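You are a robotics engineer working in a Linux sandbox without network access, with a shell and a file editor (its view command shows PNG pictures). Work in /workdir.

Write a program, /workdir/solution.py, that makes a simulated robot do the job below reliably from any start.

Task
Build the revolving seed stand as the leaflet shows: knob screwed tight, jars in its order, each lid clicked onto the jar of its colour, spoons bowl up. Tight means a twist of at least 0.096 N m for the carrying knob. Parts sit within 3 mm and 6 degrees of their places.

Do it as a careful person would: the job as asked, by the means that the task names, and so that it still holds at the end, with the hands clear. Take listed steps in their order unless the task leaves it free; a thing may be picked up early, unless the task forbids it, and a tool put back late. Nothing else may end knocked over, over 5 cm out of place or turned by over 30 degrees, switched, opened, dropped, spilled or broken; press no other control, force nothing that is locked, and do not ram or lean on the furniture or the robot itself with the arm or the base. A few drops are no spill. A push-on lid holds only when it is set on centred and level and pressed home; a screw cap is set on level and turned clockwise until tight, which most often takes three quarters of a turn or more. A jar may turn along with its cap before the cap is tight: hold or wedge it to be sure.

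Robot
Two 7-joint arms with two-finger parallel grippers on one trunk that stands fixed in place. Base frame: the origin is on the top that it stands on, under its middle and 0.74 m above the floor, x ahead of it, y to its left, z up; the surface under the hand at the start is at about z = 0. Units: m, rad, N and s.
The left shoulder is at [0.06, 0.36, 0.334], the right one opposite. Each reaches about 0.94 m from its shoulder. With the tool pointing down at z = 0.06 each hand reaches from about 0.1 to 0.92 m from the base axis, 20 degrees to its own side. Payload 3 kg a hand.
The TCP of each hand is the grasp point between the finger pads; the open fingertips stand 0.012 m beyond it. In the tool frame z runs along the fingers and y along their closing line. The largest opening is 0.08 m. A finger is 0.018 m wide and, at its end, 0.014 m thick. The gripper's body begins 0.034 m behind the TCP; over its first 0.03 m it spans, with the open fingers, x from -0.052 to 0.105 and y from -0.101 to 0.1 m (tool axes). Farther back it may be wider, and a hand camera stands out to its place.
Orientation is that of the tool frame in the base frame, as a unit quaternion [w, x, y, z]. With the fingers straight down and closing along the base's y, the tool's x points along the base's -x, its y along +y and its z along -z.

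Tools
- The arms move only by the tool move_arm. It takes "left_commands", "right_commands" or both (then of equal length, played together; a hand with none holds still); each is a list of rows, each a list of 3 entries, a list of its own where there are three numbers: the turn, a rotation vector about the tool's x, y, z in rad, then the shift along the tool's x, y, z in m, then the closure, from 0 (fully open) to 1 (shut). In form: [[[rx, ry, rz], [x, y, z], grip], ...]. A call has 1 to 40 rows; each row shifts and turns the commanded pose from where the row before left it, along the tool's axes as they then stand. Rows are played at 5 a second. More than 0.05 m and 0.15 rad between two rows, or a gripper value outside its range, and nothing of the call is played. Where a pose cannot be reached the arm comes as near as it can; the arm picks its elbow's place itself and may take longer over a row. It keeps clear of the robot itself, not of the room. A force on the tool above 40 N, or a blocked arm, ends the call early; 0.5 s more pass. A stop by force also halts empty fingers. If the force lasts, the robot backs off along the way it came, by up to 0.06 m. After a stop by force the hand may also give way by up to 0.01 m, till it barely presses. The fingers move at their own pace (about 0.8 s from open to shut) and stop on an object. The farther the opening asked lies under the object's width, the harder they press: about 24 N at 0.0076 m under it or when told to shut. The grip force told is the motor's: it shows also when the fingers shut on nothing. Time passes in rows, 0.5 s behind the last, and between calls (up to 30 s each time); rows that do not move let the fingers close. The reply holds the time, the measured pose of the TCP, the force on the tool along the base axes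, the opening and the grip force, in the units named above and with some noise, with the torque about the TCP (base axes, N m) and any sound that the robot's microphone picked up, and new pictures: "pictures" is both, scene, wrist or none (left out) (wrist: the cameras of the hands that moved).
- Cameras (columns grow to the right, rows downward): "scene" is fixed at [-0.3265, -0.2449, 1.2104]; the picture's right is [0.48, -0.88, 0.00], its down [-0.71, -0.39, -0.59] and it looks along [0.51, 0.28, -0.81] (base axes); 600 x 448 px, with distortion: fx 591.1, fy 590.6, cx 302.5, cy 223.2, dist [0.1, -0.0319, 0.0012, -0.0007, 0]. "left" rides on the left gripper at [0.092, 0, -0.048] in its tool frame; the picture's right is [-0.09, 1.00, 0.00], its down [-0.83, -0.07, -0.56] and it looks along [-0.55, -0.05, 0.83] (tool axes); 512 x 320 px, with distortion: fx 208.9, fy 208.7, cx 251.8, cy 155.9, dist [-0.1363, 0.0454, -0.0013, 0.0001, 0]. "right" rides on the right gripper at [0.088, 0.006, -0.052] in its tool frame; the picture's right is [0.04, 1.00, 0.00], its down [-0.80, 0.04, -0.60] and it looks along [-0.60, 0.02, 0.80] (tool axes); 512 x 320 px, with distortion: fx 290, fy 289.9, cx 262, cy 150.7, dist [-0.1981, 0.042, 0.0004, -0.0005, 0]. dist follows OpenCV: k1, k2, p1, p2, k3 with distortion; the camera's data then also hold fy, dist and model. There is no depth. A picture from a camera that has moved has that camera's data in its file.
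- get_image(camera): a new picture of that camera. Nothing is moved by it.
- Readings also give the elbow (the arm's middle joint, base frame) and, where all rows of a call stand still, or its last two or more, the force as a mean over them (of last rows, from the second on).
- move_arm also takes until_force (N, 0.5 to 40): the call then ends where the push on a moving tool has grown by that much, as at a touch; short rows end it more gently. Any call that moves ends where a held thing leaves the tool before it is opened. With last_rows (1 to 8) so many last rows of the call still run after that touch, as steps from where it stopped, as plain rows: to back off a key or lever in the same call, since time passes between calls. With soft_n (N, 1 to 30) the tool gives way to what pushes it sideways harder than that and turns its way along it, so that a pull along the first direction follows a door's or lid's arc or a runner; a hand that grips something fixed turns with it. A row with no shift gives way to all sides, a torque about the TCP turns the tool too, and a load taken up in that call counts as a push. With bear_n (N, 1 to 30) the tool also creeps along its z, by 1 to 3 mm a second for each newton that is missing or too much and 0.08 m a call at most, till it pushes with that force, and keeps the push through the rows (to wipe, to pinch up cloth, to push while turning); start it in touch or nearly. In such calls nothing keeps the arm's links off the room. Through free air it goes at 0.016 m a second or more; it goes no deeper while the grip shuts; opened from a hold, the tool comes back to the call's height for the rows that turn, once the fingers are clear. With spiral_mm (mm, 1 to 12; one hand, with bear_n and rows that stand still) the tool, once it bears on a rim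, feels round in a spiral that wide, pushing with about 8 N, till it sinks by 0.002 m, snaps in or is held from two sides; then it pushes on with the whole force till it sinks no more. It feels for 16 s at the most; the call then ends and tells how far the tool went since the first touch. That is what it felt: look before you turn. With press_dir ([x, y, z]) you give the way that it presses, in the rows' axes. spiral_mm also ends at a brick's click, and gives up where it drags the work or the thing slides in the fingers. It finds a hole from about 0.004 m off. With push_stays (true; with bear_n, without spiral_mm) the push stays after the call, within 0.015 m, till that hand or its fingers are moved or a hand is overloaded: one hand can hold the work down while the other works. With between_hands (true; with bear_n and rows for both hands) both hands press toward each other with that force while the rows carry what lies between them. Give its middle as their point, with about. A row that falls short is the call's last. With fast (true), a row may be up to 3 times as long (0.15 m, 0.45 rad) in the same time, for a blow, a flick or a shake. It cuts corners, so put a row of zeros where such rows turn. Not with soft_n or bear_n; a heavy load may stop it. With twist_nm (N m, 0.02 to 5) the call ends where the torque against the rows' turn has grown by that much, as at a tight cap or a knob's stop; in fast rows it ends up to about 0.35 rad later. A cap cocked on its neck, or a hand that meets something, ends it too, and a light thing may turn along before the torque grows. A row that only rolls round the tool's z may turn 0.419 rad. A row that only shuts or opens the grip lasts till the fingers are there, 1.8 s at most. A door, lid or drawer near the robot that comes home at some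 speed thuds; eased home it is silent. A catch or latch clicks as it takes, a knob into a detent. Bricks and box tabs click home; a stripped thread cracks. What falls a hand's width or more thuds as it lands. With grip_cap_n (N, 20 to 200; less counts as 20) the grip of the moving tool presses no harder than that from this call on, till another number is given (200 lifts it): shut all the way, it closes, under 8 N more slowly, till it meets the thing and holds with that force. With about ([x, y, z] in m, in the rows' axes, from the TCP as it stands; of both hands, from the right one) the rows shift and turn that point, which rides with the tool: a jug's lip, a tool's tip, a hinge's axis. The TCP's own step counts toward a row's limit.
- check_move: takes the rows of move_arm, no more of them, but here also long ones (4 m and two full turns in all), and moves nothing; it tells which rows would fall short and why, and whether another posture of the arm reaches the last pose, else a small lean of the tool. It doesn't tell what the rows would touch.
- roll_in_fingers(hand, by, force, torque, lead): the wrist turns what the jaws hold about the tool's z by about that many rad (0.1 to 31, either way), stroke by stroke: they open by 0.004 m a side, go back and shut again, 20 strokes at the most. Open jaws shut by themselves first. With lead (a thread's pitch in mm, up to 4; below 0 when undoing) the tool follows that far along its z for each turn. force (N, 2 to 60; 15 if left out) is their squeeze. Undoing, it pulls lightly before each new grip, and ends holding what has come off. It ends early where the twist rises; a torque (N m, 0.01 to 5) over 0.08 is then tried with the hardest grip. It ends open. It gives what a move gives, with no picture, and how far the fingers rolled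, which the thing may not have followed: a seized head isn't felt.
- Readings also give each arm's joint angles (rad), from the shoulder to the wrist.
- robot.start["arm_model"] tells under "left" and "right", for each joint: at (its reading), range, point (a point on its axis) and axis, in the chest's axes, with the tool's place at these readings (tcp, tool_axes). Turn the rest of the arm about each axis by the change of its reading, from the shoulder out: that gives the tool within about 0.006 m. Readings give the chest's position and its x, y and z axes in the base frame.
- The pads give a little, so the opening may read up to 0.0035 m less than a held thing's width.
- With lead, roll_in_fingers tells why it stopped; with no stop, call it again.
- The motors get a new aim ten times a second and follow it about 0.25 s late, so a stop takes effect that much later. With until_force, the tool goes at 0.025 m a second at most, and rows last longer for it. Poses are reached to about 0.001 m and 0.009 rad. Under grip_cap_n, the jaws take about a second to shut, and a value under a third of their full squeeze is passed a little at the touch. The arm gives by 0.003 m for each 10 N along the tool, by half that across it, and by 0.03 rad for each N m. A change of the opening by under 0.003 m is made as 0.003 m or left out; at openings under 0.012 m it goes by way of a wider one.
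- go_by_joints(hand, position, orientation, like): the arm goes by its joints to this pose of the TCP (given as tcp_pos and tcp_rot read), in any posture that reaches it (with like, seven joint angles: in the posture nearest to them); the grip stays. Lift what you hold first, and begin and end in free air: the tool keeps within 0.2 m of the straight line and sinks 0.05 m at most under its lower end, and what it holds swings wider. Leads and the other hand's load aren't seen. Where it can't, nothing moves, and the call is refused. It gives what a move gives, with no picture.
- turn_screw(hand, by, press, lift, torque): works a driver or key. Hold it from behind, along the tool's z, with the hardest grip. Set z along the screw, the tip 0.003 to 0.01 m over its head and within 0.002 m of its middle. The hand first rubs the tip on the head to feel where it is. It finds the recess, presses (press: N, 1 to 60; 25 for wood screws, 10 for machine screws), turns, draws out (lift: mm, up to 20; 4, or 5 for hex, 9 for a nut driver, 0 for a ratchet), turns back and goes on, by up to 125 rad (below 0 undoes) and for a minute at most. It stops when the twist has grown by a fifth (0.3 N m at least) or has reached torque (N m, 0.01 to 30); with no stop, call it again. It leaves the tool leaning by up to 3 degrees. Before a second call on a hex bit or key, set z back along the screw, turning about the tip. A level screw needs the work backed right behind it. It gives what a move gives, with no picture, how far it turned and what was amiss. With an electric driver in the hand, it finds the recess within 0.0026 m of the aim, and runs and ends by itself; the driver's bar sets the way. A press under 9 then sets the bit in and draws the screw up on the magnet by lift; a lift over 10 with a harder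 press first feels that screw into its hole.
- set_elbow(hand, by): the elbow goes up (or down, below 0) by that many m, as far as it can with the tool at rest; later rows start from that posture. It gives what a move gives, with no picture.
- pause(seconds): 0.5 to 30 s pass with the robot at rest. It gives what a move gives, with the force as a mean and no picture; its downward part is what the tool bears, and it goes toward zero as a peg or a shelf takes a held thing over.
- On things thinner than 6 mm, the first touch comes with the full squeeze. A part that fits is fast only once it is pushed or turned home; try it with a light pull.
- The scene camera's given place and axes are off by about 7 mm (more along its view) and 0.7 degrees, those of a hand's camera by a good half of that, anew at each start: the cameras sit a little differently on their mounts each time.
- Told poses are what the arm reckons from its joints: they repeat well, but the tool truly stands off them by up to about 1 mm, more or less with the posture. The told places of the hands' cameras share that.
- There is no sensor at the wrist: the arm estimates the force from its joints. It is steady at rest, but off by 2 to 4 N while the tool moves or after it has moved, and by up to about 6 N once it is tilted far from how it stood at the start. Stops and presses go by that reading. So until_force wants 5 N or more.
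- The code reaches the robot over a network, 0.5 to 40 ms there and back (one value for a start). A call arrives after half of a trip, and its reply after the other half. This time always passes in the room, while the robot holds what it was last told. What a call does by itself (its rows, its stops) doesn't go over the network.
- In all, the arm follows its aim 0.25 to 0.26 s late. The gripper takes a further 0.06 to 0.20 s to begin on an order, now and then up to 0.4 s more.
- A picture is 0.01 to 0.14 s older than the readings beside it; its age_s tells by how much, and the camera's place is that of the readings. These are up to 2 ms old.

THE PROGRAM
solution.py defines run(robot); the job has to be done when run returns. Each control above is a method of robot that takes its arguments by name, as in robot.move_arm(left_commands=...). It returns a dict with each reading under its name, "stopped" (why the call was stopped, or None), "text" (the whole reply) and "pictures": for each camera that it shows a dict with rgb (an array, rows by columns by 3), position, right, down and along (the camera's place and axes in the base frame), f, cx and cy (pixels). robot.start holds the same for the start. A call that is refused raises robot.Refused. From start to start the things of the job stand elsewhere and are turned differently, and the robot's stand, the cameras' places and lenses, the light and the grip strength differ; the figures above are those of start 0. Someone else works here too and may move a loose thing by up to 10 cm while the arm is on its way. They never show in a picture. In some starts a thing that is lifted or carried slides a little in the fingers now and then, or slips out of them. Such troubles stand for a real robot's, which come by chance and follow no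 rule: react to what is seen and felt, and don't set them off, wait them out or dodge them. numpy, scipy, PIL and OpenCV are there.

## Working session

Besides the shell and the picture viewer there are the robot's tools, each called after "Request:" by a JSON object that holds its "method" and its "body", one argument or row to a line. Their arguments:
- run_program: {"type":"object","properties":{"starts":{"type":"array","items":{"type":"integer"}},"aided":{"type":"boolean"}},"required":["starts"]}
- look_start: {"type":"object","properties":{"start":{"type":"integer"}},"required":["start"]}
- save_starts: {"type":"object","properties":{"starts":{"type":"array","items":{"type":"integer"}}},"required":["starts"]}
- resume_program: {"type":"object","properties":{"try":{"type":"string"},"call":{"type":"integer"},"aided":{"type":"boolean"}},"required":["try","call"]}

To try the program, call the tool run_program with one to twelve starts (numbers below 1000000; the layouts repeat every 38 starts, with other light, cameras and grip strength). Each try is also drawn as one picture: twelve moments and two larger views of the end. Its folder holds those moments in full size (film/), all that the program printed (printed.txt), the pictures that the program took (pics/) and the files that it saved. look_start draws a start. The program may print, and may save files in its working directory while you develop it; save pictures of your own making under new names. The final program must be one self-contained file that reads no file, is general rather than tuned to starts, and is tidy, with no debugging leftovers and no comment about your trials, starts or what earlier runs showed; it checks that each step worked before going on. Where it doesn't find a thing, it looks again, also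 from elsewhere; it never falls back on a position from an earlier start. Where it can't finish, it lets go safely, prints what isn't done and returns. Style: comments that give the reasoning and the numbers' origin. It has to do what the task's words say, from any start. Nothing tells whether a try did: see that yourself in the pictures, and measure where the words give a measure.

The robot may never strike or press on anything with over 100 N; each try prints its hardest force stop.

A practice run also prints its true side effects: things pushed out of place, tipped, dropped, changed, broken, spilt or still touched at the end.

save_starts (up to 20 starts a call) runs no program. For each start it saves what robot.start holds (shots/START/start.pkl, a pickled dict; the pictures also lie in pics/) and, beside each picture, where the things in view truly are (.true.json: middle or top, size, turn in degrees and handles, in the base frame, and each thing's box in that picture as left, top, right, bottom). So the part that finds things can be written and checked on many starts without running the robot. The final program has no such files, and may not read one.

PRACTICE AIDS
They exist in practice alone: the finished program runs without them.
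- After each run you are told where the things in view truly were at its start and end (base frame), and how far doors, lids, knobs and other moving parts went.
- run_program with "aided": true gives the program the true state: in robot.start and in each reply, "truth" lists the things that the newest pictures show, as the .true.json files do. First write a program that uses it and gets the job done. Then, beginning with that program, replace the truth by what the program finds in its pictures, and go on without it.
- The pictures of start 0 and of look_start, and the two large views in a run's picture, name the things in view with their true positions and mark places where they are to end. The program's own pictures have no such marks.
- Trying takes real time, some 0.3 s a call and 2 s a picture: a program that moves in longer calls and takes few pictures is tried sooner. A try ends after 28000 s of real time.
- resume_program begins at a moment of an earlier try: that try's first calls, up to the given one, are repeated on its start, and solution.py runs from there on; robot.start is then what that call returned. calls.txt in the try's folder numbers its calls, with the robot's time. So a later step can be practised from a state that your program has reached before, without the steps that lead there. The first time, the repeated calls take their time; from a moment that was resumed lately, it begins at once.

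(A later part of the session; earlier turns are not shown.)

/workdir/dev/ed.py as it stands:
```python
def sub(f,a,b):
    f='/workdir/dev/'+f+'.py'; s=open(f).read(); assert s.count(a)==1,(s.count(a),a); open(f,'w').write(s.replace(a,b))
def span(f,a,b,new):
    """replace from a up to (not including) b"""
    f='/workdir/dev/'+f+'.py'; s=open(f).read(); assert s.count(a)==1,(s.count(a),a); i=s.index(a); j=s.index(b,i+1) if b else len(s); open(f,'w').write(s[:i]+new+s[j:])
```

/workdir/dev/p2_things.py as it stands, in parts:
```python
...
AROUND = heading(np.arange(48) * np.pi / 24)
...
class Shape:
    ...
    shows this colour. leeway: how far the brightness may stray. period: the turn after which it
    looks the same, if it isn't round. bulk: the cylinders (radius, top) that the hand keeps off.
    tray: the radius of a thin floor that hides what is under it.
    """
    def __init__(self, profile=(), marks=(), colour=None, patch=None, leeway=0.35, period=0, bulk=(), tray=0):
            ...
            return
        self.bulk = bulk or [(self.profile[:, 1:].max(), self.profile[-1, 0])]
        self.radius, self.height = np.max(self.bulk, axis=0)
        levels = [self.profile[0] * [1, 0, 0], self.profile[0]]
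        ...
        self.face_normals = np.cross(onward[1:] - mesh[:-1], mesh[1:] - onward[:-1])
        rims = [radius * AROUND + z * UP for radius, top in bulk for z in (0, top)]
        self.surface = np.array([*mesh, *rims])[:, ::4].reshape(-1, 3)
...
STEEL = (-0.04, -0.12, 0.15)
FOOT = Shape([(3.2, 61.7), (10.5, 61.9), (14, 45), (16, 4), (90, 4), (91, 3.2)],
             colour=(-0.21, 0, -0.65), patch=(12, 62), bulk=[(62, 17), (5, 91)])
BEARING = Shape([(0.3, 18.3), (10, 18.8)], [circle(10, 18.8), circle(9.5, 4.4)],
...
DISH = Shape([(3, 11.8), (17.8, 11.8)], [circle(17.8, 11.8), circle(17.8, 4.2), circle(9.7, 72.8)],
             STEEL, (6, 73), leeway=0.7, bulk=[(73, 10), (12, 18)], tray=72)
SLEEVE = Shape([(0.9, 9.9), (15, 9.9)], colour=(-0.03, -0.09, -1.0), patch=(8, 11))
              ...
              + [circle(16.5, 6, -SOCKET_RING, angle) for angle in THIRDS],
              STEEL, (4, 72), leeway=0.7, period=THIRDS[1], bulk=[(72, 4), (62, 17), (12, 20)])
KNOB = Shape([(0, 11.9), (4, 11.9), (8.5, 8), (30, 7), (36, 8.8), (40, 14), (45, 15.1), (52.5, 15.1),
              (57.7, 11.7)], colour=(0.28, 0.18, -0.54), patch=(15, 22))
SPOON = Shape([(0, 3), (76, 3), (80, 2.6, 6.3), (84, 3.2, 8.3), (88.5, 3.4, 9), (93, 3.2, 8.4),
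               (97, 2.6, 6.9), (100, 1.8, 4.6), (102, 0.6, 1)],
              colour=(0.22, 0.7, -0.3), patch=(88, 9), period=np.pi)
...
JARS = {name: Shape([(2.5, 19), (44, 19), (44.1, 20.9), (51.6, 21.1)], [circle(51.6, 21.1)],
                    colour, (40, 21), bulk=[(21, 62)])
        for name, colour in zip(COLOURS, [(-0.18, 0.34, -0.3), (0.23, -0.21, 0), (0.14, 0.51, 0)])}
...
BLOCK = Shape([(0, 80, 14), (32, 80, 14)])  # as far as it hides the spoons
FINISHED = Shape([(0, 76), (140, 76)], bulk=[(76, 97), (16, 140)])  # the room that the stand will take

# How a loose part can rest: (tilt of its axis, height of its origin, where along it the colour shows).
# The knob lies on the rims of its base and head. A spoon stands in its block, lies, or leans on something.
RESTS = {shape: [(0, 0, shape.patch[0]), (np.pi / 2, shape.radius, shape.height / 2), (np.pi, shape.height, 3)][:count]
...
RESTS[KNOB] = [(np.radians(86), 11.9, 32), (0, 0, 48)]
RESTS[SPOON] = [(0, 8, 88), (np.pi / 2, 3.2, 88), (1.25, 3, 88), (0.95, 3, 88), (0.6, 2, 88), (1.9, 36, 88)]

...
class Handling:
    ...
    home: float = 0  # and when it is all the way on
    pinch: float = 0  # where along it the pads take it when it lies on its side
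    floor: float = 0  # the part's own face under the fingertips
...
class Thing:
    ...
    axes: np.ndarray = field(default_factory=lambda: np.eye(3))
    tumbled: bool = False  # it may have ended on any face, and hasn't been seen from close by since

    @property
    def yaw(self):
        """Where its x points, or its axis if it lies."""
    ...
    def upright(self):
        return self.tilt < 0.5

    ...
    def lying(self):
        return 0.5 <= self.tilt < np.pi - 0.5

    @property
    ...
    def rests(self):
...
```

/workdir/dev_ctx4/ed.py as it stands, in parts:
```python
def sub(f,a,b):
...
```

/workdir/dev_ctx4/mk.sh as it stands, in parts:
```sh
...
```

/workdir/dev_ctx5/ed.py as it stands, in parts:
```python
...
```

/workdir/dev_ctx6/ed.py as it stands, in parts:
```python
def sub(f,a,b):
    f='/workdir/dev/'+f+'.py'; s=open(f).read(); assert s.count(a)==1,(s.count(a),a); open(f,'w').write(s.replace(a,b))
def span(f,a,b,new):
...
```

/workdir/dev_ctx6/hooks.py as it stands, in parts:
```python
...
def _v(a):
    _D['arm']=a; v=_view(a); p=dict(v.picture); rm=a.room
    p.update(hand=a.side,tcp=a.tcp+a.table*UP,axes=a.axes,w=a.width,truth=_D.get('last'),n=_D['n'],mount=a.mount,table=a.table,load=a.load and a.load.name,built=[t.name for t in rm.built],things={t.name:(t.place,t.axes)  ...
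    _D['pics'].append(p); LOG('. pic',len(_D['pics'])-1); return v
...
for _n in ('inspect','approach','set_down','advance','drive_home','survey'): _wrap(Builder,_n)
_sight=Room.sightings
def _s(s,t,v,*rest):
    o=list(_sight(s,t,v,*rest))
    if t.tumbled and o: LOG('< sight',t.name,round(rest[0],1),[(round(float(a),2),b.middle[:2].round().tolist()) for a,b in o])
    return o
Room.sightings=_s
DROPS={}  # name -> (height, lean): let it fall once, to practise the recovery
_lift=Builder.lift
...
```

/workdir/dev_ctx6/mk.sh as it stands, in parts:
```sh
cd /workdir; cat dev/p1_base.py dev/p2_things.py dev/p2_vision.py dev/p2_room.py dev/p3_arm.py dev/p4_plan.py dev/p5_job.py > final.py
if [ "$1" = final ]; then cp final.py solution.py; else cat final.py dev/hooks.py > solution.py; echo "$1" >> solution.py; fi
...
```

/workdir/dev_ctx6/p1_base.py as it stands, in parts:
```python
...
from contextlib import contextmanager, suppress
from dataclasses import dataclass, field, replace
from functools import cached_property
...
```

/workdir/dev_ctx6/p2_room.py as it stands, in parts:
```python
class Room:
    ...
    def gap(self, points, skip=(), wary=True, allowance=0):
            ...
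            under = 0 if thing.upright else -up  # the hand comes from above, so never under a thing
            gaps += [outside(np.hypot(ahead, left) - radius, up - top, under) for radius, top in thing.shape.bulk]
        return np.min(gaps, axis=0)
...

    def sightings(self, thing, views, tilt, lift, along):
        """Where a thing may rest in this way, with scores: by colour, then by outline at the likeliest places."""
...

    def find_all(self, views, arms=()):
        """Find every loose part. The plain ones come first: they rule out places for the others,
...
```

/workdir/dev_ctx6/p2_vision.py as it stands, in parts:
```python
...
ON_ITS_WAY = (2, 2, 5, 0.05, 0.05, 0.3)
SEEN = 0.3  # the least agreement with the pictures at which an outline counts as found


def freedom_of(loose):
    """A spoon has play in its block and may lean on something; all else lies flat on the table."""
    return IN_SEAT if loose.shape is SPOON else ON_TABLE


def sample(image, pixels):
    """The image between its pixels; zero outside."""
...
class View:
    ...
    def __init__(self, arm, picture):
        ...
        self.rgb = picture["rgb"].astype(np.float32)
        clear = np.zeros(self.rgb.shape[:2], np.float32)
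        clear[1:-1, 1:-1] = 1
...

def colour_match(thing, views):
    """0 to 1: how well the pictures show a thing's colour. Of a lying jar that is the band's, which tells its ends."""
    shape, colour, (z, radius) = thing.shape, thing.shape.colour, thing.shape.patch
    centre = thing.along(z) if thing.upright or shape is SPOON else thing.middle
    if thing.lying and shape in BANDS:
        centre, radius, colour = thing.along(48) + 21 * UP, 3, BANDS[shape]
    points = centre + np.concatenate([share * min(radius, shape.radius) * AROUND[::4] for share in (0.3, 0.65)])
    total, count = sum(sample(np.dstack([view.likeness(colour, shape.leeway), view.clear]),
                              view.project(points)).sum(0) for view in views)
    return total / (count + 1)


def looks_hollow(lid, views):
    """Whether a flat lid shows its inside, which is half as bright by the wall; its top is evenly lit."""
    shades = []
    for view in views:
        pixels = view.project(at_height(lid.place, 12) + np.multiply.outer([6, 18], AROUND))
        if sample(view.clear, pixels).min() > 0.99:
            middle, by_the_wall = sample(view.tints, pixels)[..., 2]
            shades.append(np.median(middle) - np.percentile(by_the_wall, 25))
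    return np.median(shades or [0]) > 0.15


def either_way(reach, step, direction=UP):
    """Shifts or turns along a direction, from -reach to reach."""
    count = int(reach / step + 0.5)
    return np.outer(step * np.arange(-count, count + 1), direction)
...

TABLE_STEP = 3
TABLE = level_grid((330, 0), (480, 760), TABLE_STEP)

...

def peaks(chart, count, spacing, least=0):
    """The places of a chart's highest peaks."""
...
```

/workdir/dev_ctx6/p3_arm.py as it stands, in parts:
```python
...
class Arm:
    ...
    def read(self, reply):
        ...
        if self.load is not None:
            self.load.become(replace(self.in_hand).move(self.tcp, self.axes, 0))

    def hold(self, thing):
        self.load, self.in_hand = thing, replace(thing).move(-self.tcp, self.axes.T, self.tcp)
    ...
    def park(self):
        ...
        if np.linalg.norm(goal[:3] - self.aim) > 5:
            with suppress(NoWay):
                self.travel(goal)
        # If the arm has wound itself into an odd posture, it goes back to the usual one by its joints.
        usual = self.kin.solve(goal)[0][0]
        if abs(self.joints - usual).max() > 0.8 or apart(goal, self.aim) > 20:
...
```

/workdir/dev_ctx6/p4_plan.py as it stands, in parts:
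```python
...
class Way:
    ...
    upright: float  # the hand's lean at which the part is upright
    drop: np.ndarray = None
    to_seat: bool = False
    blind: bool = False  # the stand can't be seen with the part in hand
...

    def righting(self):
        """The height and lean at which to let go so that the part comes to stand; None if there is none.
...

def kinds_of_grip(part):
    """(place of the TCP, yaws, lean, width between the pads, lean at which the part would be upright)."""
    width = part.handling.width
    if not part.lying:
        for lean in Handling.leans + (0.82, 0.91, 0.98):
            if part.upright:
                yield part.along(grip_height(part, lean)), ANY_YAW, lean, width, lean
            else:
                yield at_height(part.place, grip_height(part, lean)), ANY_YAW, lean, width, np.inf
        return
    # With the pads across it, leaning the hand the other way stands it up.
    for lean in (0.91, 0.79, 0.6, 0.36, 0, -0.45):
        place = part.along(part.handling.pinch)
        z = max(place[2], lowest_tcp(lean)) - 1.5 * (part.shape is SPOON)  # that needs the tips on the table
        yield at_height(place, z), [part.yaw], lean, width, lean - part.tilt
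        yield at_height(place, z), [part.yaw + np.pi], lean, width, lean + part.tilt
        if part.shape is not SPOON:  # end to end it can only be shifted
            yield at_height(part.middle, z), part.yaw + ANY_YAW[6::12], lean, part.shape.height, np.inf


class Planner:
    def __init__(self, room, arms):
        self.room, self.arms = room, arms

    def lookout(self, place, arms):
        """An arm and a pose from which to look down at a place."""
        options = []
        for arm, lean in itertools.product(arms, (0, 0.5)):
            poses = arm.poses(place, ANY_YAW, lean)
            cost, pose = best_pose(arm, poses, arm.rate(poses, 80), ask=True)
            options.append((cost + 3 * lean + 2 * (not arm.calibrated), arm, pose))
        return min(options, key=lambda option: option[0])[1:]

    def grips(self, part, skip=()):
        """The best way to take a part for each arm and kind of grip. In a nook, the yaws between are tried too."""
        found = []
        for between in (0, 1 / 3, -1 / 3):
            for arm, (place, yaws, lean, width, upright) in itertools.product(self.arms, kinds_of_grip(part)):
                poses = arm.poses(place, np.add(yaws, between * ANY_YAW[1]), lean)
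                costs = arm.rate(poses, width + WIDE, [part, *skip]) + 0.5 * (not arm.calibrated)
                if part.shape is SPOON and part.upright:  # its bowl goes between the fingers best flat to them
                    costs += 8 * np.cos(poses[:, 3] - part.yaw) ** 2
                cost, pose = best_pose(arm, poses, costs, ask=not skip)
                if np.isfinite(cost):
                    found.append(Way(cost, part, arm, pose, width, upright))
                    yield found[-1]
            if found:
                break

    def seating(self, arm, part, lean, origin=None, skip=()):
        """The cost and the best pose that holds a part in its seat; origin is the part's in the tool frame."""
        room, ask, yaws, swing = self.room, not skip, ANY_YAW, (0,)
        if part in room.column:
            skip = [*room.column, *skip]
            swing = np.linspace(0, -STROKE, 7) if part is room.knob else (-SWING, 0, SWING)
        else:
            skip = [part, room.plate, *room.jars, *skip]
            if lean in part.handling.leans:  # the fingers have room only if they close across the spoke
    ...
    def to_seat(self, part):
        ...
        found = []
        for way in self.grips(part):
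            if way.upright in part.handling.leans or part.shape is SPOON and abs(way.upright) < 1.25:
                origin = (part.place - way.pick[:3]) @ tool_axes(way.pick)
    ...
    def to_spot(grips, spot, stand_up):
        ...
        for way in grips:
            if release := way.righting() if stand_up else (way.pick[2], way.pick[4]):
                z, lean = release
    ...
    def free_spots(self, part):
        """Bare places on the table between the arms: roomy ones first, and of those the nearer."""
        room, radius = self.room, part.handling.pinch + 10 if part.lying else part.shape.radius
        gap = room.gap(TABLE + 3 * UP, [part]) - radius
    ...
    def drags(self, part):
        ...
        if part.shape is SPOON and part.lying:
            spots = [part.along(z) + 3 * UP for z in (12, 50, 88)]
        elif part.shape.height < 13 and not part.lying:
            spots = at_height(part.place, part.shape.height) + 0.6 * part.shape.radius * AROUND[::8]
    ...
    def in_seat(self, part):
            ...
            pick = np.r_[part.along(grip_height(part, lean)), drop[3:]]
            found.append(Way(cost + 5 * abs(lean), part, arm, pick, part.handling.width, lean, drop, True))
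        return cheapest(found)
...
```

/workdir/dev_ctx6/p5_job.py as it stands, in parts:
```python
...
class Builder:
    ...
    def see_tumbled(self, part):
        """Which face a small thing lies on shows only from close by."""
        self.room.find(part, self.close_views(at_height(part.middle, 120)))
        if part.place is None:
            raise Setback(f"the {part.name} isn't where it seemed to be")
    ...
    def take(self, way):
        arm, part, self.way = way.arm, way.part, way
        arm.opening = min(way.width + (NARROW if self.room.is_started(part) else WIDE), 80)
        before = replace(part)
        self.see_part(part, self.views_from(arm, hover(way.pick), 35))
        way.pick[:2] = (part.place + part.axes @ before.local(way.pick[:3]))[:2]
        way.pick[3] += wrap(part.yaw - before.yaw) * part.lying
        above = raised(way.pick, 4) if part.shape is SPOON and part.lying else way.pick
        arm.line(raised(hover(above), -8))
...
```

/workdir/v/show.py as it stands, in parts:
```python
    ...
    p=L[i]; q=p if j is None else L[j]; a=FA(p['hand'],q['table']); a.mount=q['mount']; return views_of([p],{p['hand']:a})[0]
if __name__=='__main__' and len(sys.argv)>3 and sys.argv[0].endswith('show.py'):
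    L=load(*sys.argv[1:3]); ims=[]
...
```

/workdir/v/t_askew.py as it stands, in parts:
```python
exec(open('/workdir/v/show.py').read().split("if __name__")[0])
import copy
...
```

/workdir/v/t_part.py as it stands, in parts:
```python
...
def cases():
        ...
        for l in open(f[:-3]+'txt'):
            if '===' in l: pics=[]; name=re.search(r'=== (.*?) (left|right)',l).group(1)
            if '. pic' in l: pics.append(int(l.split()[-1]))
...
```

```bash
cd /workdir && python3 - <<'E'
import sys; sys.path.insert(0,'/workdir/dev')
from ed import *
sub('p1_base','from dataclasses import','from copy import copy\nfrom dataclasses import')
# ---- things
sub('p2_things','''bulk: the cylinders (radius, top) that the hand keeps off.
    tray:''','''bulk: the rings (inner radius, outer radius, top) that the hand keeps off.
    tray:''')
sub('p2_things','''        self.bulk = bulk or [(self.profile[:, 1:].max(), self.profile[-1, 0])]
        self.radius, self.height = np.max(self.bulk, axis=0)''','''        self.bulk = bulk or [(0, self.profile[:, 1:].max(), self.profile[-1, 0])]
        _, self.radius, self.height = np.max(self.bulk, axis=0)''')
sub('p2_things','for radius, top in bulk for z','for _, radius, top in bulk for z')
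sub('p2_things','bulk=[(62, 17), (5, 91)]','bulk=[(0, 62, 15), (0, 5, 91)]')
sub('p2_things','bulk=[(73, 10), (12, 18)]','bulk=[(0, 73, 3), (70, 73, 10), (0, 12, 18)]')
sub('p2_things','bulk=[(72, 4), (62, 17), (12, 20)]','bulk=[(0, 72, 4), (47, 61, 17), (0, 12, 20)]')
sub('p2_things','bulk=[(21, 62)]','bulk=[(0, 21, 62)]')
sub('p2_things','bulk=[(76, 97), (16, 140)]','bulk=[(0, 76, 97), (0, 16, 140)]')
sub('p2_things','A spoon stands in its block, lies, or leans on something.','A spoon stands in its block, or lies.')
sub('p2_things',', (1.25, 3, 88), (0.95, 3, 88), (0.6, 2, 88), (1.9, 36, 88)]',']\nSLANT = 0.15  # up to this tilt a part counts as standing; the pads square it as they shut')
sub('p2_things','''hasn't been seen from close by since
''','''hasn't been seen from close by since
    held_at: np.ndarray = None  # where a hand last had it
''')
sub('p2_things','return self.tilt < 0.5','return self.tilt < SLANT')
sub('p2_things','''        return 0.5 <= self.tilt < np.pi - 0.5
''','''        return SLANT <= self.tilt < np.pi - SLANT

    @property
    def propped(self):
        """Whether it has fallen onto something else."""
        tilt, lift, _ = self.rests[0]
        return abs(self.tilt - tilt) > SLANT or abs(self.place[2] - lift) > 2.5
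''')
sub('p2_things','pinch: float = 0  # where along it the pads take it when it lies on its side','pinch: float = 0  # where along it the pads take it from the side, if they can')
# ---- vision
span('p2_vision','def freedom_of','def sample','''def freedom_of(loose):
    """A spoon has play in its block; all else lies flat on the table, unless it is propped."""
    return ON_ITS_WAY if loose.propped else IN_SEAT if loose.shape is SPOON else ON_TABLE


''')
sub('p2_vision','SEEN = 0.3','ANYHOW = (10, 10, 10, 0.2, 0.2, 0.2)\nSEEN = 0.3')
span('p2_vision','        clear = np.zeros(self.rgb','    @property\n    def eye','''        self.clear = np.zeros(self.rgb.shape[:2], np.float32)
        self.clear[4:-4, 4:-4] = 1
        for side in (-1, 1):
            finger = np.array([(x, side * (arm.width / 2 + y), z) for x in (-10, 10) for y, z in
                               ((0, 12), (14, 12), (0, -13), (22, -6), (20, -36), (52, -36))])
            self.blank(arm.tcp + finger @ arm.axes.T)
        self.grain = grain(self.rgb, self.clear)

    def blank(self, points):
        """Rule out the part of the picture that a body covers, and 3 pixels round it."""
        hull = cv2.convexHull(self.project(points).clip(-2000, 2000).astype(np.int32))
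        self.clear = cv2.polylines(cv2.fillConvexPoly(self.clear.copy(), hull, 0), [hull], True, 0, 6)

    def without(self, things):
        view = copy(self)
        for thing in things:
            view.blank(thing.surface)
        return view

    def softened(self, place, blur):
        """With its edges spread by so many mm at a place, so that a coarse search can't step over them."""
        view = copy(self)
        view.grain = cv2.GaussianBlur(self.grain, (0, 0), blur * self.picture["f"] / np.linalg.norm(self.eye - place))
        return view

    def shows(self, points):
        return sample(self.clear, self.project(np.atleast_2d(points))).min() > 0.99

''')
span('p2_vision','def colour_match','def either_way','''def colour_match(thing, views):
    """0 to 1: how well the pictures show a thing's colour. Of a lying jar that is the band's, which tells its ends."""
    shape, colour, (z, radius) = thing.shape, thing.shape.colour, thing.shape.patch
    centre = thing.along(z) if thing.tilt < 1 or shape is SPOON else thing.middle
    if abs(thing.tilt - np.pi / 2) < 0.57 and shape in BANDS:
        centre, radius, colour = thing.along(48) + 21 * unit(UP - thing.axes[2, 2] * thing.axes[:, 2]), 3, BANDS[shape]
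    points = centre + np.concatenate([share * min(radius, shape.radius) * AROUND[::4] for share in (0.3, 0.65)])
    total, count = sum(sample(np.dstack([view.likeness(colour, shape.leeway), view.clear]),
                              view.project(points)).sum(0) for view in views)
    return total / (count + 1)


def faces_right(lid, views):
    """Whether a lid is the way up that it is taken to be: its top is evenly lit, its inside dark by the wall."""
    votes = 0
    for view in views:
        facing = unit(lid.local(view.eye))[2]
        points = lid.along(12 * (facing > 0)) + np.multiply.outer([6, 18], AROUND) @ lid.axes.T
        if view.shows(points):
            middle, by_the_wall = sample(view.tints, view.project(points))[..., 2]
            hollow = np.median(middle) - np.percentile(by_the_wall, 25) > 0.15
            votes += facing ** 3 * (-1 if hollow else 1)
    return votes >= 0


''')
sub('p2_vision','''TABLE_STEP = 3
''','''def slanted_fits(thing, views, centre):
    """The three likeliest poses, at any slant, of a thing whose coloured patch is near a point."""
    (along, radius), found = thing.shape.patch, []
    flat = radius > 50  # the foot, the dish and the plate are too wide to turn over in a fall
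    step, reach = min(11 / max(along, radius), 0.3), max(0.7 * radius, 10)
    shifts = level_grid((0, 0), reach, reach / 5)[:, :, None] + either_way(reach, reach / 5)
    views = sorted(views, key=lambda view: np.linalg.norm(view.eye - centre))
    soft = [view.softened(centre, 5 if flat else 2) for view in views[:6]]
    for tilt in np.arange(0, 1.1 if flat else np.pi + step / 2, step):
        for yaw in np.linspace(0, 2 * np.pi, int(2 * np.pi * abs(np.sin(tilt)) / step) + 1, endpoint=False):
            axes = turn(yaw * UP) @ turn([0, tilt, 0])
            trial = replace(thing, place=centre - along * axes[:, 2], axes=axes)
            if trial.surface[:, 2].min() > -reach:
                found.append((search([trial], soft, shifts), trial))
    for _, trial in sorted(found, key=lambda sighting: -sighting[0])[:3]:
        search([trial], soft, shifts / 4, either_way(thing.shape.period / 2, 0.1, trial.axes[:, 2]))
        fit([[trial]], views, ANYHOW, reaches=(8, 6, 4, 3, 2, 1.5)[0 if flat else 2:])
        yield trial


TABLE_STEP = 3
''')
# ---- room
sub('p2_room','''            gaps += [outside(np.hypot(ahead, left) - radius, up - top, under) for radius, top in thing.shape.bulk]''',
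'''            out = np.hypot(ahead, left)
            gaps += [outside(inner - out, out - outer, up - top, under) for inner, outer, top in thing.shape.bulk]''')
span('p2_room','    def sightings','    def find_all','''    def on_the_table(self, thing, views, zone, tilt, lift, along):
        """Poses in which a thing may rest in this way: by colour, then by outline at the likeliest places."""
        shape, lying = thing.shape, 0 < tilt < np.pi
        z, radius = lift + along * np.cos(tilt), shape.patch[1]
        chart = colour_map(views, shape.colour, z, shape.leeway)
        if lying or shape in (KNOB, SPOON):
            chart = blobs(chart, radius)
        else:
            chart = blurred(chart, radius / 2) * ring_map(views, z, radius)
        level = z if shape is SPOON else 0  # at which nothing else can be where it is
        skip = [thing] + self.built[1:] * (level < 20)  # the stand's dish overhangs its foot
        chart *= zone & (self.gap(TABLE + level * UP, skip, wary=False) > 0.4 * radius)
        turns = either_way(np.pi / 2 if lying else shape.period / 2, min(8 / max(radius, along * lying), 0.3))
        for place, yaw in itertools.product(peaks(chart, 4, radius + 10, 0.02), (0, np.pi)[:1 + lying]):
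            if near := [view for view in views if view.shows(place + z * UP)]:
                axes = turn(yaw * UP) @ turn([0, tilt, 0])
                trial = replace(thing, place=at_height(place - along * axes[:, 2], lift), axes=axes)
                search([trial], near, level_grid((0, 0), 12, 2), turns, pivot=place)
                fit([[trial]], near, freedom_of(trial), reaches=(3, 2))
                if self.gap(at_height(trial.along(along), level), skip, wary=False) > 0:
                    yield trial

    def on_other_things(self, thing, views, zone):
        """Poses in which a thing may lie propped, within 150 mm of where it fell."""
        shape, heights = thing.shape, np.arange(5, 130, 10)
        if shape is SPOON:  # brass is much like the yellow of a lid and of its seeds
            brassy = {*self.spoons, self.jars[2], self.lids[2]} & set(self.solids([thing]))
            views = [view.without(brassy) for view in views]
        zone = zone & (np.linalg.norm((TABLE - thing.held_at)[..., :2], axis=2) < 150)
        charts = np.zeros((len(heights), *zone.shape))
        for chart, z in zip(charts, heights):
            gap = self.gap(TABLE[zone] + z * UP, [thing], wary=False)
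            colour = blobs(colour_map(views, shape.colour, z, shape.leeway), shape.patch[1])
            chart[zone] = colour[zone] * (gap > 0) * (gap < max(shape.patch) + 10)
        centres = [at_height(place, heights[charts[:, (TABLE == place).all(2)].argmax()])
                   for place in peaks(charts.max(0), 3, shape.patch[1] + 10, 0.02)]
        for centre in centres + [at_height(thing.held_at, 40)] * (shape.colour is STEEL):  # steel has little colour
            near = [view for view in views if view.shows(centre)]
            for trial in slanted_fits(thing, near, centre) if len(near) > 1 else ():
                if thing in self.lids and not faces_right(trial, near):
                    trial.move(0, turn(np.pi * trial.axes[:, 1]), trial.middle)
                touches = self.gap(trial.surface, [thing], wary=False).min() < 5
                if trial.propped and touches and trial.surface[:, 2].min() > -5:
                    yield trial

    def sightings(self, thing, views, trials):
        """Those trial poses that the pictures bear out, with scores. A propped one has more freedom, so counts less."""
        for trial in trials:
            agreement = search([trial], views, others=[other for other in self.screens if other is not thing])
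            match = colour_match(trial, views) if thing not in self.lids or faces_right(trial, views) else 0
            if agreement > SEEN and match > 0.1:
                yield agreement * np.sqrt(match) * (0.85 if trial.propped else 1), trial

    def find(self, thing, views, zone=True):
        """Seek a loose thing in a zone of the table; on its other faces too, if it has tumbled or doesn't show."""
        found = []
        for rest in thing.rests:
            found += self.sightings(thing, views, self.on_the_table(thing, views, zone, *rest))
            if found and not thing.tumbled:
                break
            thing.tumbled = True
        if thing.tumbled and thing.held_at is not None:
            found += self.sightings(thing, views, self.on_other_things(thing, views, zone))
        thing.place = None
        if found:
            thing.become(max(found, key=lambda sighting: sighting[0])[1])

''')
sub('p2_vision','''def peaks(chart''','''def blobs(chart, radius):
    """High where a patch of about this radius stands out from what is round it."""
    return blurred(chart, radius / 2) - blurred(chart, 1.2 * radius)


def peaks(chart''')
sub('p3_arm','''            self.load.become(replace(self.in_hand).move(self.tcp, self.axes, 0))
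''','''            self.load.become(replace(self.in_hand).move(self.tcp, self.axes, 0))
            self.load.held_at = self.tcp
''')
# ---- planner
sub('p4_plan','''    drop: np.ndarray = None
''','''    spare: float = NARROW
    drop: np.ndarray = None
''')
span('p4_plan','def kinds_of_grip','class Planner','''def kinds_of_grip(part):
    """(place of the TCP, yaws, lean, width between the pads, lean at which the part would be upright)."""
    handling, spoon = part.handling, part.shape is SPOON
    floor = part.surface[:, 2].min() * (part.propped and not spoon)
    if not part.lying:
        for lean in Handling.leans + (0.82, 0.91, 0.98) * (handling.pinch > 0):
            if part.upright:
                yield part.along(grip_height(part, lean)), ANY_YAW, lean, handling.width, lean
            else:
                yield at_height(part.place, floor + grip_height(part, lean)), ANY_YAW, lean, handling.width, np.inf
        return
    # With the pads across it, leaning the hand the other way stands it up.
    for lean, side in itertools.product((0.91, 0.79, 0.6, 0.36, 0, -0.45), (0, 1)):
        yaw, upright = part.yaw + side * np.pi, lean + (2 * side - 1) * part.tilt
        grips = []
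        if -0.5 < upright < 0.75:
            grips += [(grip_height(part, upright), yaw, handling.width, upright)]
        elif handling.pinch:
            grips += [(handling.pinch, yaw, handling.width, upright)]
        # These serve only to shift it: a spoon by whatever end sticks out, anything else end to end.
        if spoon:
            grips += [(along, yaw, width, np.inf) for along, width in ((12, 6), (38, 6), (88, 17))]
        elif abs(part.tilt - np.pi / 2) < SLANT:
            grips += [(part.shape.height / 2, yaw + np.pi / 2, part.shape.height, np.inf)]
        lowest = floor + lowest_tcp(lean) - 1.5 * spoon  # a spoon on the table needs the tips right down on it
        for along, yaw, width, upright in grips:
            yield np.maximum(part.along(along), [-np.inf, -np.inf, lowest]), [yaw], lean, width, upright


''')
span('p4_plan','    def lookout','    def seating','''    def lookout(self, place, arms):
        """An arm and a pose from which to look down, at a place or else higher up."""
        for higher in (0, 70, 140):
            options = []
            for arm, lean in itertools.product(arms, (0, 0.5)):
                poses = arm.poses(raised(place, higher), ANY_YAW, lean)
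                cost, pose = best_pose(arm, poses, arm.rate(poses, 80), ask=True)
                options.append((cost + 3 * lean + 2 * (not arm.calibrated), arm, pose))
            cost, arm, pose = min(options, key=lambda option: option[0])
            if np.isfinite(cost):
                return arm, pose
        raise NoWay("no hand can get a close look")

    def grips(self, part, skip=()):
        """The best way to take a part for each arm and kind of grip.

        Where there is none, the fingers open less, the yaws between are tried, and a propped part is taken higher.
        """
        found = []
        for spare, between, higher in ((WIDE, 0, 1.5), (NARROW, 0, 3), (NARROW, 1 / 3, 4), (NARROW, -1 / 3, 5)):
            for arm, (place, yaws, lean, width, upright) in itertools.product(self.arms, kinds_of_grip(part)):
                poses = arm.poses(raised(place, higher * part.propped), np.add(yaws, between * ANY_YAW[1]), lean)
                costs = arm.rate(poses, width + spare, [part, *skip]) + 0.5 * (not arm.calibrated)
                if part.shape is SPOON and part.upright:  # its bowl goes between the fingers best flat to them
                    costs += 8 * np.cos(poses[:, 3] - part.yaw) ** 2
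                cost, pose = best_pose(arm, poses, costs + 3 * np.isinf(upright), ask=not skip)
                if np.isfinite(cost):
                    found.append(Way(cost, part, arm, pose, width, upright, spare))
                    yield found[-1]
            if found:
                break

''')
sub('p4_plan','''        for way in self.grips(part):
            if way.upright in''','''        for way in self.grips(part) if part.shape is SPOON or part.upright and not part.propped else ():
            if way.upright in''')
sub('p4_plan','''            if release := way.righting() if stand_up else (way.pick[2], way.pick[4]):''','''            if release := way.righting() if stand_up else way.as_it_is():''')
sub('p4_plan','''    def righting(self):''','''    def as_it_is(self):
        """The height and lean at which to let go so that the part comes to lie as it does now."""
        z, lean = self.pick[2] - self.part.surface[:, 2].min(), self.pick[4]
        return max(z, lowest_tcp(lean)), lean

    def righting(self):''')
sub('p4_plan','room, radius = self.room, part.handling.pinch + 10 if part.lying else part.shape.radius','room, radius = self.room, max((part.handling.pinch + 10) * part.lying, part.shape.radius)')
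sub('p4_plan','''part.handling.width, lean, drop, True))''','''part.handling.width, lean, NARROW, drop, True))''')
sub('p4_plan','''for z in (12, 50, 88)]
        elif part.shape.height < 13 and not part.lying:''','''for z in (12, 50, 88) if part.along(z)[2] < 12]
        elif part.shape.height < 13 and not part.lying and not part.propped:''')
# ---- job
sub('p5_job','''        self.room.find(part, self.close_views(at_height(part.middle, 120)))
''','''        with suppress(NoWay):
            views = self.close_views(raised(part.middle, 110))
            self.room.find(part, views, np.linalg.norm((TABLE - part.middle)[..., :2], axis=2) < 75)
''')
sub('p5_job','min(way.width + (NARROW if self.room.is_started(part) else WIDE), 80)','min(way.width + way.spare, 80)')
sub('p5_job','raised(way.pick, 4) if part.shape is SPOON and part.lying else way.pick','raised(way.pick, 4) if way.pick[2] < lowest_tcp(way.pick[4]) - 1 else way.pick')
sub('p5_job','''        way.pick[:2] = (part.place + part.axes @ before.local(way.pick[:3]))[:2]
''','''        moved = part.place + part.axes @ before.local(way.pick[:3])
        way.pick[:3] = at_height(moved, max(moved[2], lowest_tcp(way.pick[4])) if before.propped else way.pick[2])
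''')
span('hooks','_sight=Room.sightings','DROPS={}','''_sight=Room.sightings
def _s(s,t,v,tr):
    o=list(_sight(s,t,v,tr))
    if t.tumbled and o: LOG('< sight',t.name,[(round(float(a),2),b.middle.round().astype(int).tolist(),round(np.degrees(b.tilt))) for a,b in sorted(o,key=lambda x:-x[0])[:3]])
    return o
Room.sightings=_s
''')
E
sh dev/mk.sh ""; cat v/t_find.py; grep -n "looks_hollow\|\.bulk" dev/p*.py
```

```text
1897 final.py
exec(open('/workdir/v/off.py').read())
out=[]
for s in map(int,sys.argv[1:]):
    L=pickle.load(open(f'runs/022_start{s}/log.pkl','rb')); T={(tname(t['name']),tuple(t['centre'])):t for p in L for t in p['truth']}
    arms={h:FA(h) for h in('left','right')}; V=views_of([L[i] for i in (2,3,4,5,6,7,8,11,12,13,14,15,16)],arms); room=Room(SH); t0=time.time()
    sc,e=room.find_leaflet(V); print(s,'leaflet',np.array(sc),round(e,2),room.leaflet.local(room.wall.place),np.degrees([room.leaflet.yaw,room.wall.yaw]),round(time.time()-t0,1),'can',[room.wall.local(np.array(k[1])*1000) for k in T if k[0]=='canister'])
    for th in room.lids+room.jars+[room.foot,room.plate,room.dish,room.knob]+room.spoons+[room.sleeve,room.bearing,room.canister]:
        if th is room.plate: t0=time.time(); fit([[t] for t in room.solids()+[room.leaflet]],V,ON_TABLE,room.solids(),list(arms.values()),(8,6,4,3,2)); print('  cal',[a.mount*[1,1,1,1e3,1e3,1e3] for a in arms.values()],time.time()-t0)
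        t0=time.time(); tr=room.find(th,V); c=th.along(th.shape.height/2)
        err=min([apart(c,np.array(k[1])*1000) for k in T if th.name.startswith(k[0])]+[999])
        print(f'  {th.name:11}err {err:5.1f} t {time.time()-t0:.1f}',' | '.join(f'{a[1]:.2f} {a[2]:.2f}' for a in tr))
    out+=[draw(V[i],room.parts+[room.leaflet,room.wall],1.5) for i in (5,11)]
cv2.imwrite('v/a.png',mont(out,2))
dev/p2_room.py:64:            gaps += [outside(inner - out, out - outer, up - top, under) for inner, outer, top in thing.shape.bulk]
dev/p2_things.py:40:        self.bulk = bulk or [(0, self.profile[:, 1:].max(), self.profile[-1, 0])]
dev/p2_things.py:41:        _, self.radius, self.height = np.max(self.bulk, axis=0)
```

```bash
cd /workdir && python3 - <<'E'
import sys; sys.path.insert(0,'/workdir/dev')
from ed import *
sub('p2_room','wary=False).min() < 5\n','wary=False).min() < 3 + 0.35 * shape.radius\n')
sub('hooks',"built=[t.name for t in rm.built],","built=[t.name for t in rm.built],flags={t.name:(t.tumbled,t.held_at) for t in rm.parts},cw=rm.clockwise,spread=rm.spread,")
E
cat > v/t_survey.py <<'E'
# t_survey.py run start [k ...]: redo the k-th survey / close look offline
exec(open('/workdir/v/show.py').read().split("if __name__")[0])
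import re
def looks(run,st):
    out=[]; pics=[]; held={}
    for l in open(f'/workdir/runs/{run}_start{st}/log.txt'):
        if m:=re.search(r'\. [lr] .*\[([-\d. ]+)\] F.* w ([\d.]+) ([\d.]+)',l):
            tcp=np.array(m[1].split(),float)
            if float(m[3])>10 and out and 'cur' in dir(): held[cur]=tcp
        if m:=re.search(r'=== (.*?) (left|right)',l): cur=m[1].replace('DRAG ','')
        if m:=re.search(r'\. pic (\d+)',l): pics.append((int(m[1]),tcp[2]))
        if '< find_all' in l:
            k=len(pics)
            while k and pics[k-1][1]>350 and (not out or pics[k-1][0]>out[-1][2][-1]): k-=1
            out.append((int(l.split()[0]),None,[p[0] for p in pics[k:]],dict(held)))
        if m:=re.search(r'(?:< see_tumbled ([a-z0-9 ]+)|! see_tumbled the (.*) isn)',l): out.append((int(l.split()[0]),m[1] or m[2],[p[0] for p in pics[-2:]],dict(held)))
    return out
def setup(L,look):
    n,name,P,held=look; R=state(L,P[0],P[0]); p=L[P[0]]
    if R.leaflet.place is None: R=state(L,P[-1],P[-1])
    for t in R.parts: t.tumbled,t.held_at=p['flags'][t.name] if 'flags' in p else (t.name==name or t.place is None and t.name in held,held.get(t.name))
    R.clockwise=p.get('cw',True); R.spread=p.get('spread',R.spread)
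    arms={}
    for i in P: arms[L[i]['hand']]=a=FA(L[i]['hand'],L[i]['table']); a.mount=L[i]['mount']
    T={(tname(t['name']),tuple(np.array(t['centre'])*1000-L[P[-1]]['table']*UP),t['tilt']) for i in P for t in L[i]['truth'] or []}
    return R,views_of([L[i] for i in P],arms),arms,T
def report(t,T):
    if t.place is None: return t.name+':None'
    c=[(np.linalg.norm((t.middle-c)*[1,1,.5]),tl) for n,c,tl in T if t.name.startswith(n)]
    e,tl=min(c) if c else (999,0)
    return f'{t.name} e{e:.0f} t{np.degrees(t.tilt):.0f}/{tl}{"P" if t.propped else ""}' if e>5 or abs(np.degrees(t.tilt)-tl)>8 or t.tumbled else ''
VERB=os.environ.get('V')
if VERB:
    _s=Room.sightings
    def _ss(s,t,v,tr):
        tr=list(tr)
        if t.tumbled: print('   ',t.name,[(round(float(search([b],v,others=[o for o in s.screens if o is not t])),2),round(float(colour_match(b,v)),2),b.middle.round().astype(int).tolist(),round(np.degrees(b.tilt))) for b in tr])
        return _s(s,t,v,tr)
    Room.sightings=_ss
if __name__=='__main__' and sys.argv[0].endswith('t_survey.py'):
    run,st=sys.argv[1:3]; L=load(run,st); K=looks(run,st)
    if len(sys.argv)==3: print([(i,k[0],k[1]) for i,k in enumerate(K)])
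    for k in sys.argv[3:]:
        look=K[int(k)] if k[0]!='c' else next(x for x in K if x[0]>=int(k[1:])); R,V,arms,T=setup(L,look); t0=time.time()
        if look[1]:
            t=next(t for t in R.parts if t.name==look[1]); R.find(t,V,np.linalg.norm((TABLE-t.middle)[...,:2],axis=2)<75); ts=[t]
        else:
            if R.built: R.find_stand(V)
            R.find_all(V,[a for a in arms.values() if not a.mount.any()]); ts=[t for t in R.parts if t not in R.built]
        print(run,st,k,look[:2],look[2][0],look[2][-1],f'{time.time()-t0:.0f}s',' | '.join(filter(None,(report(t,T) for t in ts))))
E
export OMP_NUM_THREADS=1; python3 v/t_survey.py 036 3; (for s in 3 13 22; do python3 v/t_survey.py 036 $s 0 ; done) & (for s in 32 35 37; do python3 v/t_survey.py 036 $s 0 ; done); wait; python3 v/t_survey.py 036 13 c300 & python3 v/t_survey.py 036 35 c250; wait;  python3 v/t_survey.py 036 3 c100 c950 c1580 c1840 c2106 c2131 c2171 c2200 c2226 & python3 v/t_survey.py 034 3 -1 -2; wait
```

```text
[(0, 46, None), (1, 124, None), (2, 138, 'sleeve'), (3, 525, 'knob'), (4, 619, 'knob'), (5, 983, None), (6, 997, 'pink jar'), (7, 1097, 'pink jar'), (8, 1368, 'green lid'), (9, 1613, None), (10, 1627, 'yellow lid'), (11, 1873, None), (12, 1887, 'spoon 2'), (13, 1901, 'spoon 3'), (14, 2072, None), (15, 2106, None), (16, 2131, 'spoon 3'), (17, 2171, None), (18, 2185, 'spoon 3'), (19, 2225, None), (20, 2265, None), (21, 2305, None), (22, 2345, None), (23, 2385, None), (24, 2425, None), (25, 2465, None), (26, 2505, None)]Traceback (most recent call last):
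  File "/workdir/v/t_survey.py", line 49, in <module>
    R.find_all(V,[a for a in arms.values() if not a.mount.any()]); ts=[t for t in R.parts if t not in R.built]
    ~~~~~~~~~~^^^^^^^^^^^^^^^^^^^^^^^^^^^^^^^^^^^^^^^^^^^^^^^^^^^
  File "/workdir/dev/p2_room.py", line 253, in find_all
    find_each([self.plate, self.dish, *self.spoons])
    ~~~~~~~~~^^^^^^^^^^^^^^^^^^^^^^^^^^^^^^^^^^^^^^^
  File "/workdir/dev/p2_room.py", line 244, in find_each
    self.find(thing, views)
    ~~~~~~~~~^^^^^^^^^^^^^^
  File "/workdir/dev/p2_room.py", line 228, in find
    found += self.sightings(thing, views, self.on_the_table(thing, views, zone, *rest))
  File "/workdir/dev/p2_room.py", line 218, in sightings
    for trial in trials:
                 ^^^^^^
  File "/workdir/dev/p2_room.py", line 181, in on_the_table
    skip = [thing] + self.built[1:] * (level < 20)  # the stand's dish overhangs its foot
                     ~~~~~~~~~~~~~~~^~~~~~~~~~~~~~
TypeError: can't multiply sequence by non-int of type 'numpy.bool'
Traceback (most recent call last):
  File "/workdir/v/t_survey.py", line 49, in <module>
    R.find_all(V,[a for a in arms.values() if not a.mount.any()]); ts=[t for t in R.parts if t not in R.built]
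    ~~~~~~~~~~^^^^^^^^^^^^^^^^^^^^^^^^^^^^^^^^^^^^^^^^^^^^^^^^^^^
  File "/workdir/dev/p2_room.py", line 253, in find_all
    find_each([self.plate, self.dish, *self.spoons])
    ~~~~~~~~~^^^^^^^^^^^^^^^^^^^^^^^^^^^^^^^^^^^^^^^
  File "/workdir/dev/p2_room.py", line 244, in find_each
    self.find(thing, views)
    ~~~~~~~~~^^^^^^^^^^^^^^
  File "/workdir/dev/p2_room.py", line 228, in find
    found += self.sightings(thing, views, self.on_the_table(thing, views, zone, *rest))
  File "/workdir/dev/p2_room.py", line 218, in sightings
    for trial in trials:
                 ^^^^^^
  File "/workdir/dev/p2_room.py", line 181, in on_the_table
    skip = [thing] + self.built[1:] * (level < 20)  # the stand's dish overhangs its foot
                     ~~~~~~~~~~~~~~~^~~~~~~~~~~~~~
TypeError: can't multiply sequence by non-int of type 'numpy.bool'
Traceback (most recent call last):
  File "/workdir/v/t_survey.py", line 49, in <module>
    R.find_all(V,[a for a in arms.values() if not a.mount.any()]); ts=[t for t in R.parts if t not in R.built]
    ~~~~~~~~~~^^^^^^^^^^^^^^^^^^^^^^^^^^^^^^^^^^^^^^^^^^^^^^^^^^^
  File "/workdir/dev/p2_room.py", line 253, in find_all
    find_each([self.plate, self.dish, *self.spoons])
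    ~~~~~~~~~^^^^^^^^^^^^^^^^^^^^^^^^^^^^^^^^^^^^^^^
  File "/workdir/dev/p2_room.py", line 244, in find_each
    self.find(thing, views)
    ~~~~~~~~~^^^^^^^^^^^^^^
  File "/workdir/dev/p2_room.py", line 228, in find
    found += self.sightings(thing, views, self.on_the_table(thing, views, zone, *rest))
  File "/workdir/dev/p2_room.py", line 218, in sightings
    for trial in trials:
                 ^^^^^^
  File "/workdir/dev/p2_room.py", line 181, in on_the_table
    skip = [thing] + self.built[1:] * (level < 20)  # the stand's dish overhangs its foot
                     ~~~~~~~~~~~~~~~^~~~~~~~~~~~~~
TypeError: can't multiply sequence by non-int of type 'numpy.bool'
Traceback (most recent call last):
  File "/workdir/v/t_survey.py", line 49, in <module>
    R.find_all(V,[a for a in arms.values() if not a.mount.any()]); ts=[t for t in R.parts if t not in R.built]
    ~~~~~~~~~~^^^^^^^^^^^^^^^^^^^^^^^^^^^^^^^^^^^^^^^^^^^^^^^^^^^
  File "/workdir/dev/p2_room.py", line 253, in find_all
    find_each([self.plate, self.dish, *self.spoons])
    ~~~~~~~~~^^^^^^^^^^^^^^^^^^^^^^^^^^^^^^^^^^^^^^^
  File "/workdir/dev/p2_room.py", line 244, in find_each
    self.find(thing, views)
    ~~~~~~~~~^^^^^^^^^^^^^^
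  File "/workdir/dev/p2_room.py", line 228, in find
    found += self.sightings(thing, views, self.on_the_table(thing, views, zone, *rest))
  File "/workdir/dev/p2_room.py", line 218, in sightings
    for trial in trials:
                 ^^^^^^
  File "/workdir/dev/p2_room.py", line 181, in on_the_table
    skip = [thing] + self.built[1:] * (level < 20)  # the stand's dish overhangs its foot
                     ~~~~~~~~~~~~~~~^~~~~~~~~~~~~~
TypeError: can't multiply sequence by non-int of type 'numpy.bool'
Traceback (most recent call last):
  File "/workdir/v/t_survey.py", line 49, in <module>
    R.find_all(V,[a for a in arms.values() if not a.mount.any()]); ts=[t for t in R.parts if t not in R.built]
    ~~~~~~~~~~^^^^^^^^^^^^^^^^^^^^^^^^^^^^^^^^^^^^^^^^^^^^^^^^^^^
  File "/workdir/dev/p2_room.py", line 253, in find_all
    find_each([self.plate, self.dish, *self.spoons])
    ~~~~~~~~~^^^^^^^^^^^^^^^^^^^^^^^^^^^^^^^^^^^^^^^
  File "/workdir/dev/p2_room.py", line 244, in find_each
    self.find(thing, views)
    ~~~~~~~~~^^^^^^^^^^^^^^
  File "/workdir/dev/p2_room.py", line 228, in find
    found += self.sightings(thing, views, self.on_the_table(thing, views, zone, *rest))
  File "/workdir/dev/p2_room.py", line 218, in sightings
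    for trial in trials:
                 ^^^^^^
  File "/workdir/dev/p2_room.py", line 181, in on_the_table
    skip = [thing] + self.built[1:] * (level < 20)  # the stand's dish overhangs its foot
                     ~~~~~~~~~~~~~~~^~~~~~~~~~~~~~
TypeError: can't multiply sequence by non-int of type 'numpy.bool'
Traceback (most recent call last):
  File "/workdir/v/t_survey.py", line 49, in <module>
    R.find_all(V,[a for a in arms.values() if not a.mount.any()]); ts=[t for t in R.parts if t not in R.built]
    ~~~~~~~~~~^^^^^^^^^^^^^^^^^^^^^^^^^^^^^^^^^^^^^^^^^^^^^^^^^^^
  File "/workdir/dev/p2_room.py", line 253, in find_all
    find_each([self.plate, self.dish, *self.spoons])
    ~~~~~~~~~^^^^^^^^^^^^^^^^^^^^^^^^^^^^^^^^^^^^^^^
  File "/workdir/dev/p2_room.py", line 244, in find_each
    self.find(thing, views)
    ~~~~~~~~~^^^^^^^^^^^^^^
  File "/workdir/dev/p2_room.py", line 228, in find
    found += self.sightings(thing, views, self.on_the_table(thing, views, zone, *rest))
  File "/workdir/dev/p2_room.py", line 218, in sightings
    for trial in trials:
                 ^^^^^^
  File "/workdir/dev/p2_room.py", line 181, in on_the_table
    skip = [thing] + self.built[1:] * (level < 20)  # the stand's dish overhangs its foot
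                     ~~~~~~~~~~~~~~~^~~~~~~~~~~~~~
TypeError: can't multiply sequence by non-int of type 'numpy.bool'
Traceback (most recent call last):
  File "/workdir/v/t_survey.py", line 49, in <module>
    R.find_all(V,[a for a in arms.values() if not a.mount.any()]); ts=[t for t in R.parts if t not in R.built]
    ~~~~~~~~~~^^^^^^^^^^^^^^^^^^^^^^^^^^^^^^^^^^^^^^^^^^^^^^^^^^^
  File "/workdir/dev/p2_room.py", line 253, in find_all
    find_each([self.plate, self.dish, *self.spoons])
    ~~~~~~~~~^^^^^^^^^^^^^^^^^^^^^^^^^^^^^^^^^^^^^^^
  File "/workdir/dev/p2_room.py", line 244, in find_each
    self.find(thing, views)
    ~~~~~~~~~^^^^^^^^^^^^^^
  File "/workdir/dev/p2_room.py", line 228, in find
    found += self.sightings(thing, views, self.on_the_table(thing, views, zone, *rest))
  File "/workdir/dev/p2_room.py", line 218, in sightings
    for trial in trials:
                 ^^^^^^
  File "/workdir/dev/p2_room.py", line 181, in on_the_table
    skip = [thing] + self.built[1:] * (level < 20)  # the stand's dish overhangs its foot
                     ~~~~~~~~~~~~~~~^~~~~~~~~~~~~~
TypeError: can't multiply sequence by non-int of type 'numpy.bool'
Traceback (most recent call last):
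  File "/workdir/v/t_survey.py", line 49, in <module>
    R.find_all(V,[a for a in arms.values() if not a.mount.any()]); ts=[t for t in R.parts if t not in R.built]
    ~~~~~~~~~~^^^^^^^^^^^^^^^^^^^^^^^^^^^^^^^^^^^^^^^^^^^^^^^^^^^
  File "/workdir/dev/p2_room.py", line 253, in find_all
    find_each([self.plate, self.dish, *self.spoons])
    ~~~~~~~~~^^^^^^^^^^^^^^^^^^^^^^^^^^^^^^^^^^^^^^^
  File "/workdir/dev/p2_room.py", line 244, in find_each
    self.find(thing, views)
    ~~~~~~~~~^^^^^^^^^^^^^^
  File "/workdir/dev/p2_room.py", line 228, in find
    found += self.sightings(thing, views, self.on_the_table(thing, views, zone, *rest))
  File "/workdir/dev/p2_room.py", line 218, in sightings
    for trial in trials:
                 ^^^^^^
  File "/workdir/dev/p2_room.py", line 181, in on_the_table
    skip = [thing] + self.built[1:] * (level < 20)  # the stand's dish overhangs its foot
                     ~~~~~~~~~~~~~~~^~~~~~~~~~~~~~
TypeError: can't multiply sequence by non-int of type 'numpy.bool'
Traceback (most recent call last):
  File "/workdir/v/t_survey.py", line 49, in <module>
    R.find_all(V,[a for a in arms.values() if not a.mount.any()]); ts=[t for t in R.parts if t not in R.built]
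    ~~~~~~~~~~^^^^^^^^^^^^^^^^^^^^^^^^^^^^^^^^^^^^^^^^^^^^^^^^^^^
  File "/workdir/dev/p2_room.py", line 253, in find_all
    find_each([self.plate, self.dish, *self.spoons])
    ~~~~~~~~~^^^^^^^^^^^^^^^^^^^^^^^^^^^^^^^^^^^^^^^
  File "/workdir/dev/p2_room.py", line 244, in find_each
    self.find(thing, views)
    ~~~~~~~~~^^^^^^^^^^^^^^
  File "/workdir/dev/p2_room.py", line 228, in find
    found += self.sightings(thing, views, self.on_the_table(thing, views, zone, *rest))
  File "/workdir/dev/p2_room.py", line 218, in sightings
    for trial in trials:
                 ^^^^^^
  File "/workdir/dev/p2_room.py", line 181, in on_the_table
    skip = [thing] + self.built[1:] * (level < 20)  # the stand's dish overhangs its foot
                     ~~~~~~~~~~~~~~~^~~~~~~~~~~~~~
TypeError: can't multiply sequence by non-int of type 'numpy.bool'
Traceback (most recent call last):
  File "/workdir/v/t_survey.py", line 49, in <module>
    R.find_all(V,[a for a in arms.values() if not a.mount.any()]); ts=[t for t in R.parts if t not in R.built]
    ~~~~~~~~~~^^^^^^^^^^^^^^^^^^^^^^^^^^^^^^^^^^^^^^^^^^^^^^^^^^^
  File "/workdir/dev/p2_room.py", line 253, in find_all
    find_each([self.plate, self.dish, *self.spoons])
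    ~~~~~~~~~^^^^^^^^^^^^^^^^^^^^^^^^^^^^^^^^^^^^^^^
  File "/workdir/dev/p2_room.py", line 244, in find_each
    self.find(thing, views)
    ~~~~~~~~~^^^^^^^^^^^^^^
  File "/workdir/dev/p2_room.py", line 228, in find
    found += self.sightings(thing, views, self.on_the_table(thing, views, zone, *rest))
  File "/workdir/dev/p2_room.py", line 218, in sightings
    for trial in trials:
                 ^^^^^^
  File "/workdir/dev/p2_room.py", line 181, in on_the_table
    skip = [thing] + self.built[1:] * (level < 20)  # the stand's dish overhangs its foot
                     ~~~~~~~~~~~~~~~^~~~~~~~~~~~~~
TypeError: can't multiply sequence by non-int of type 'numpy.bool'
```

```bash
cd /workdir && python3 - <<'E'
import sys; sys.path.insert(0,'/workdir/dev')
from ed import *
sub('p2_room','skip = [thing] + self.built[1:] * (level < 20)','skip = [thing, *self.built[1:]] if level < 20 else [thing]')
E
cat > v/ts.sh <<'E'
OMP_NUM_THREADS=1 python3 /workdir/v/t_survey.py "$@" 2>/tmp/err$$; tail -3 /tmp/err$$
E
sh v/ts.sh 036 3 0
```

```text
036 3 0 (46, None) 0 11 12s 
```

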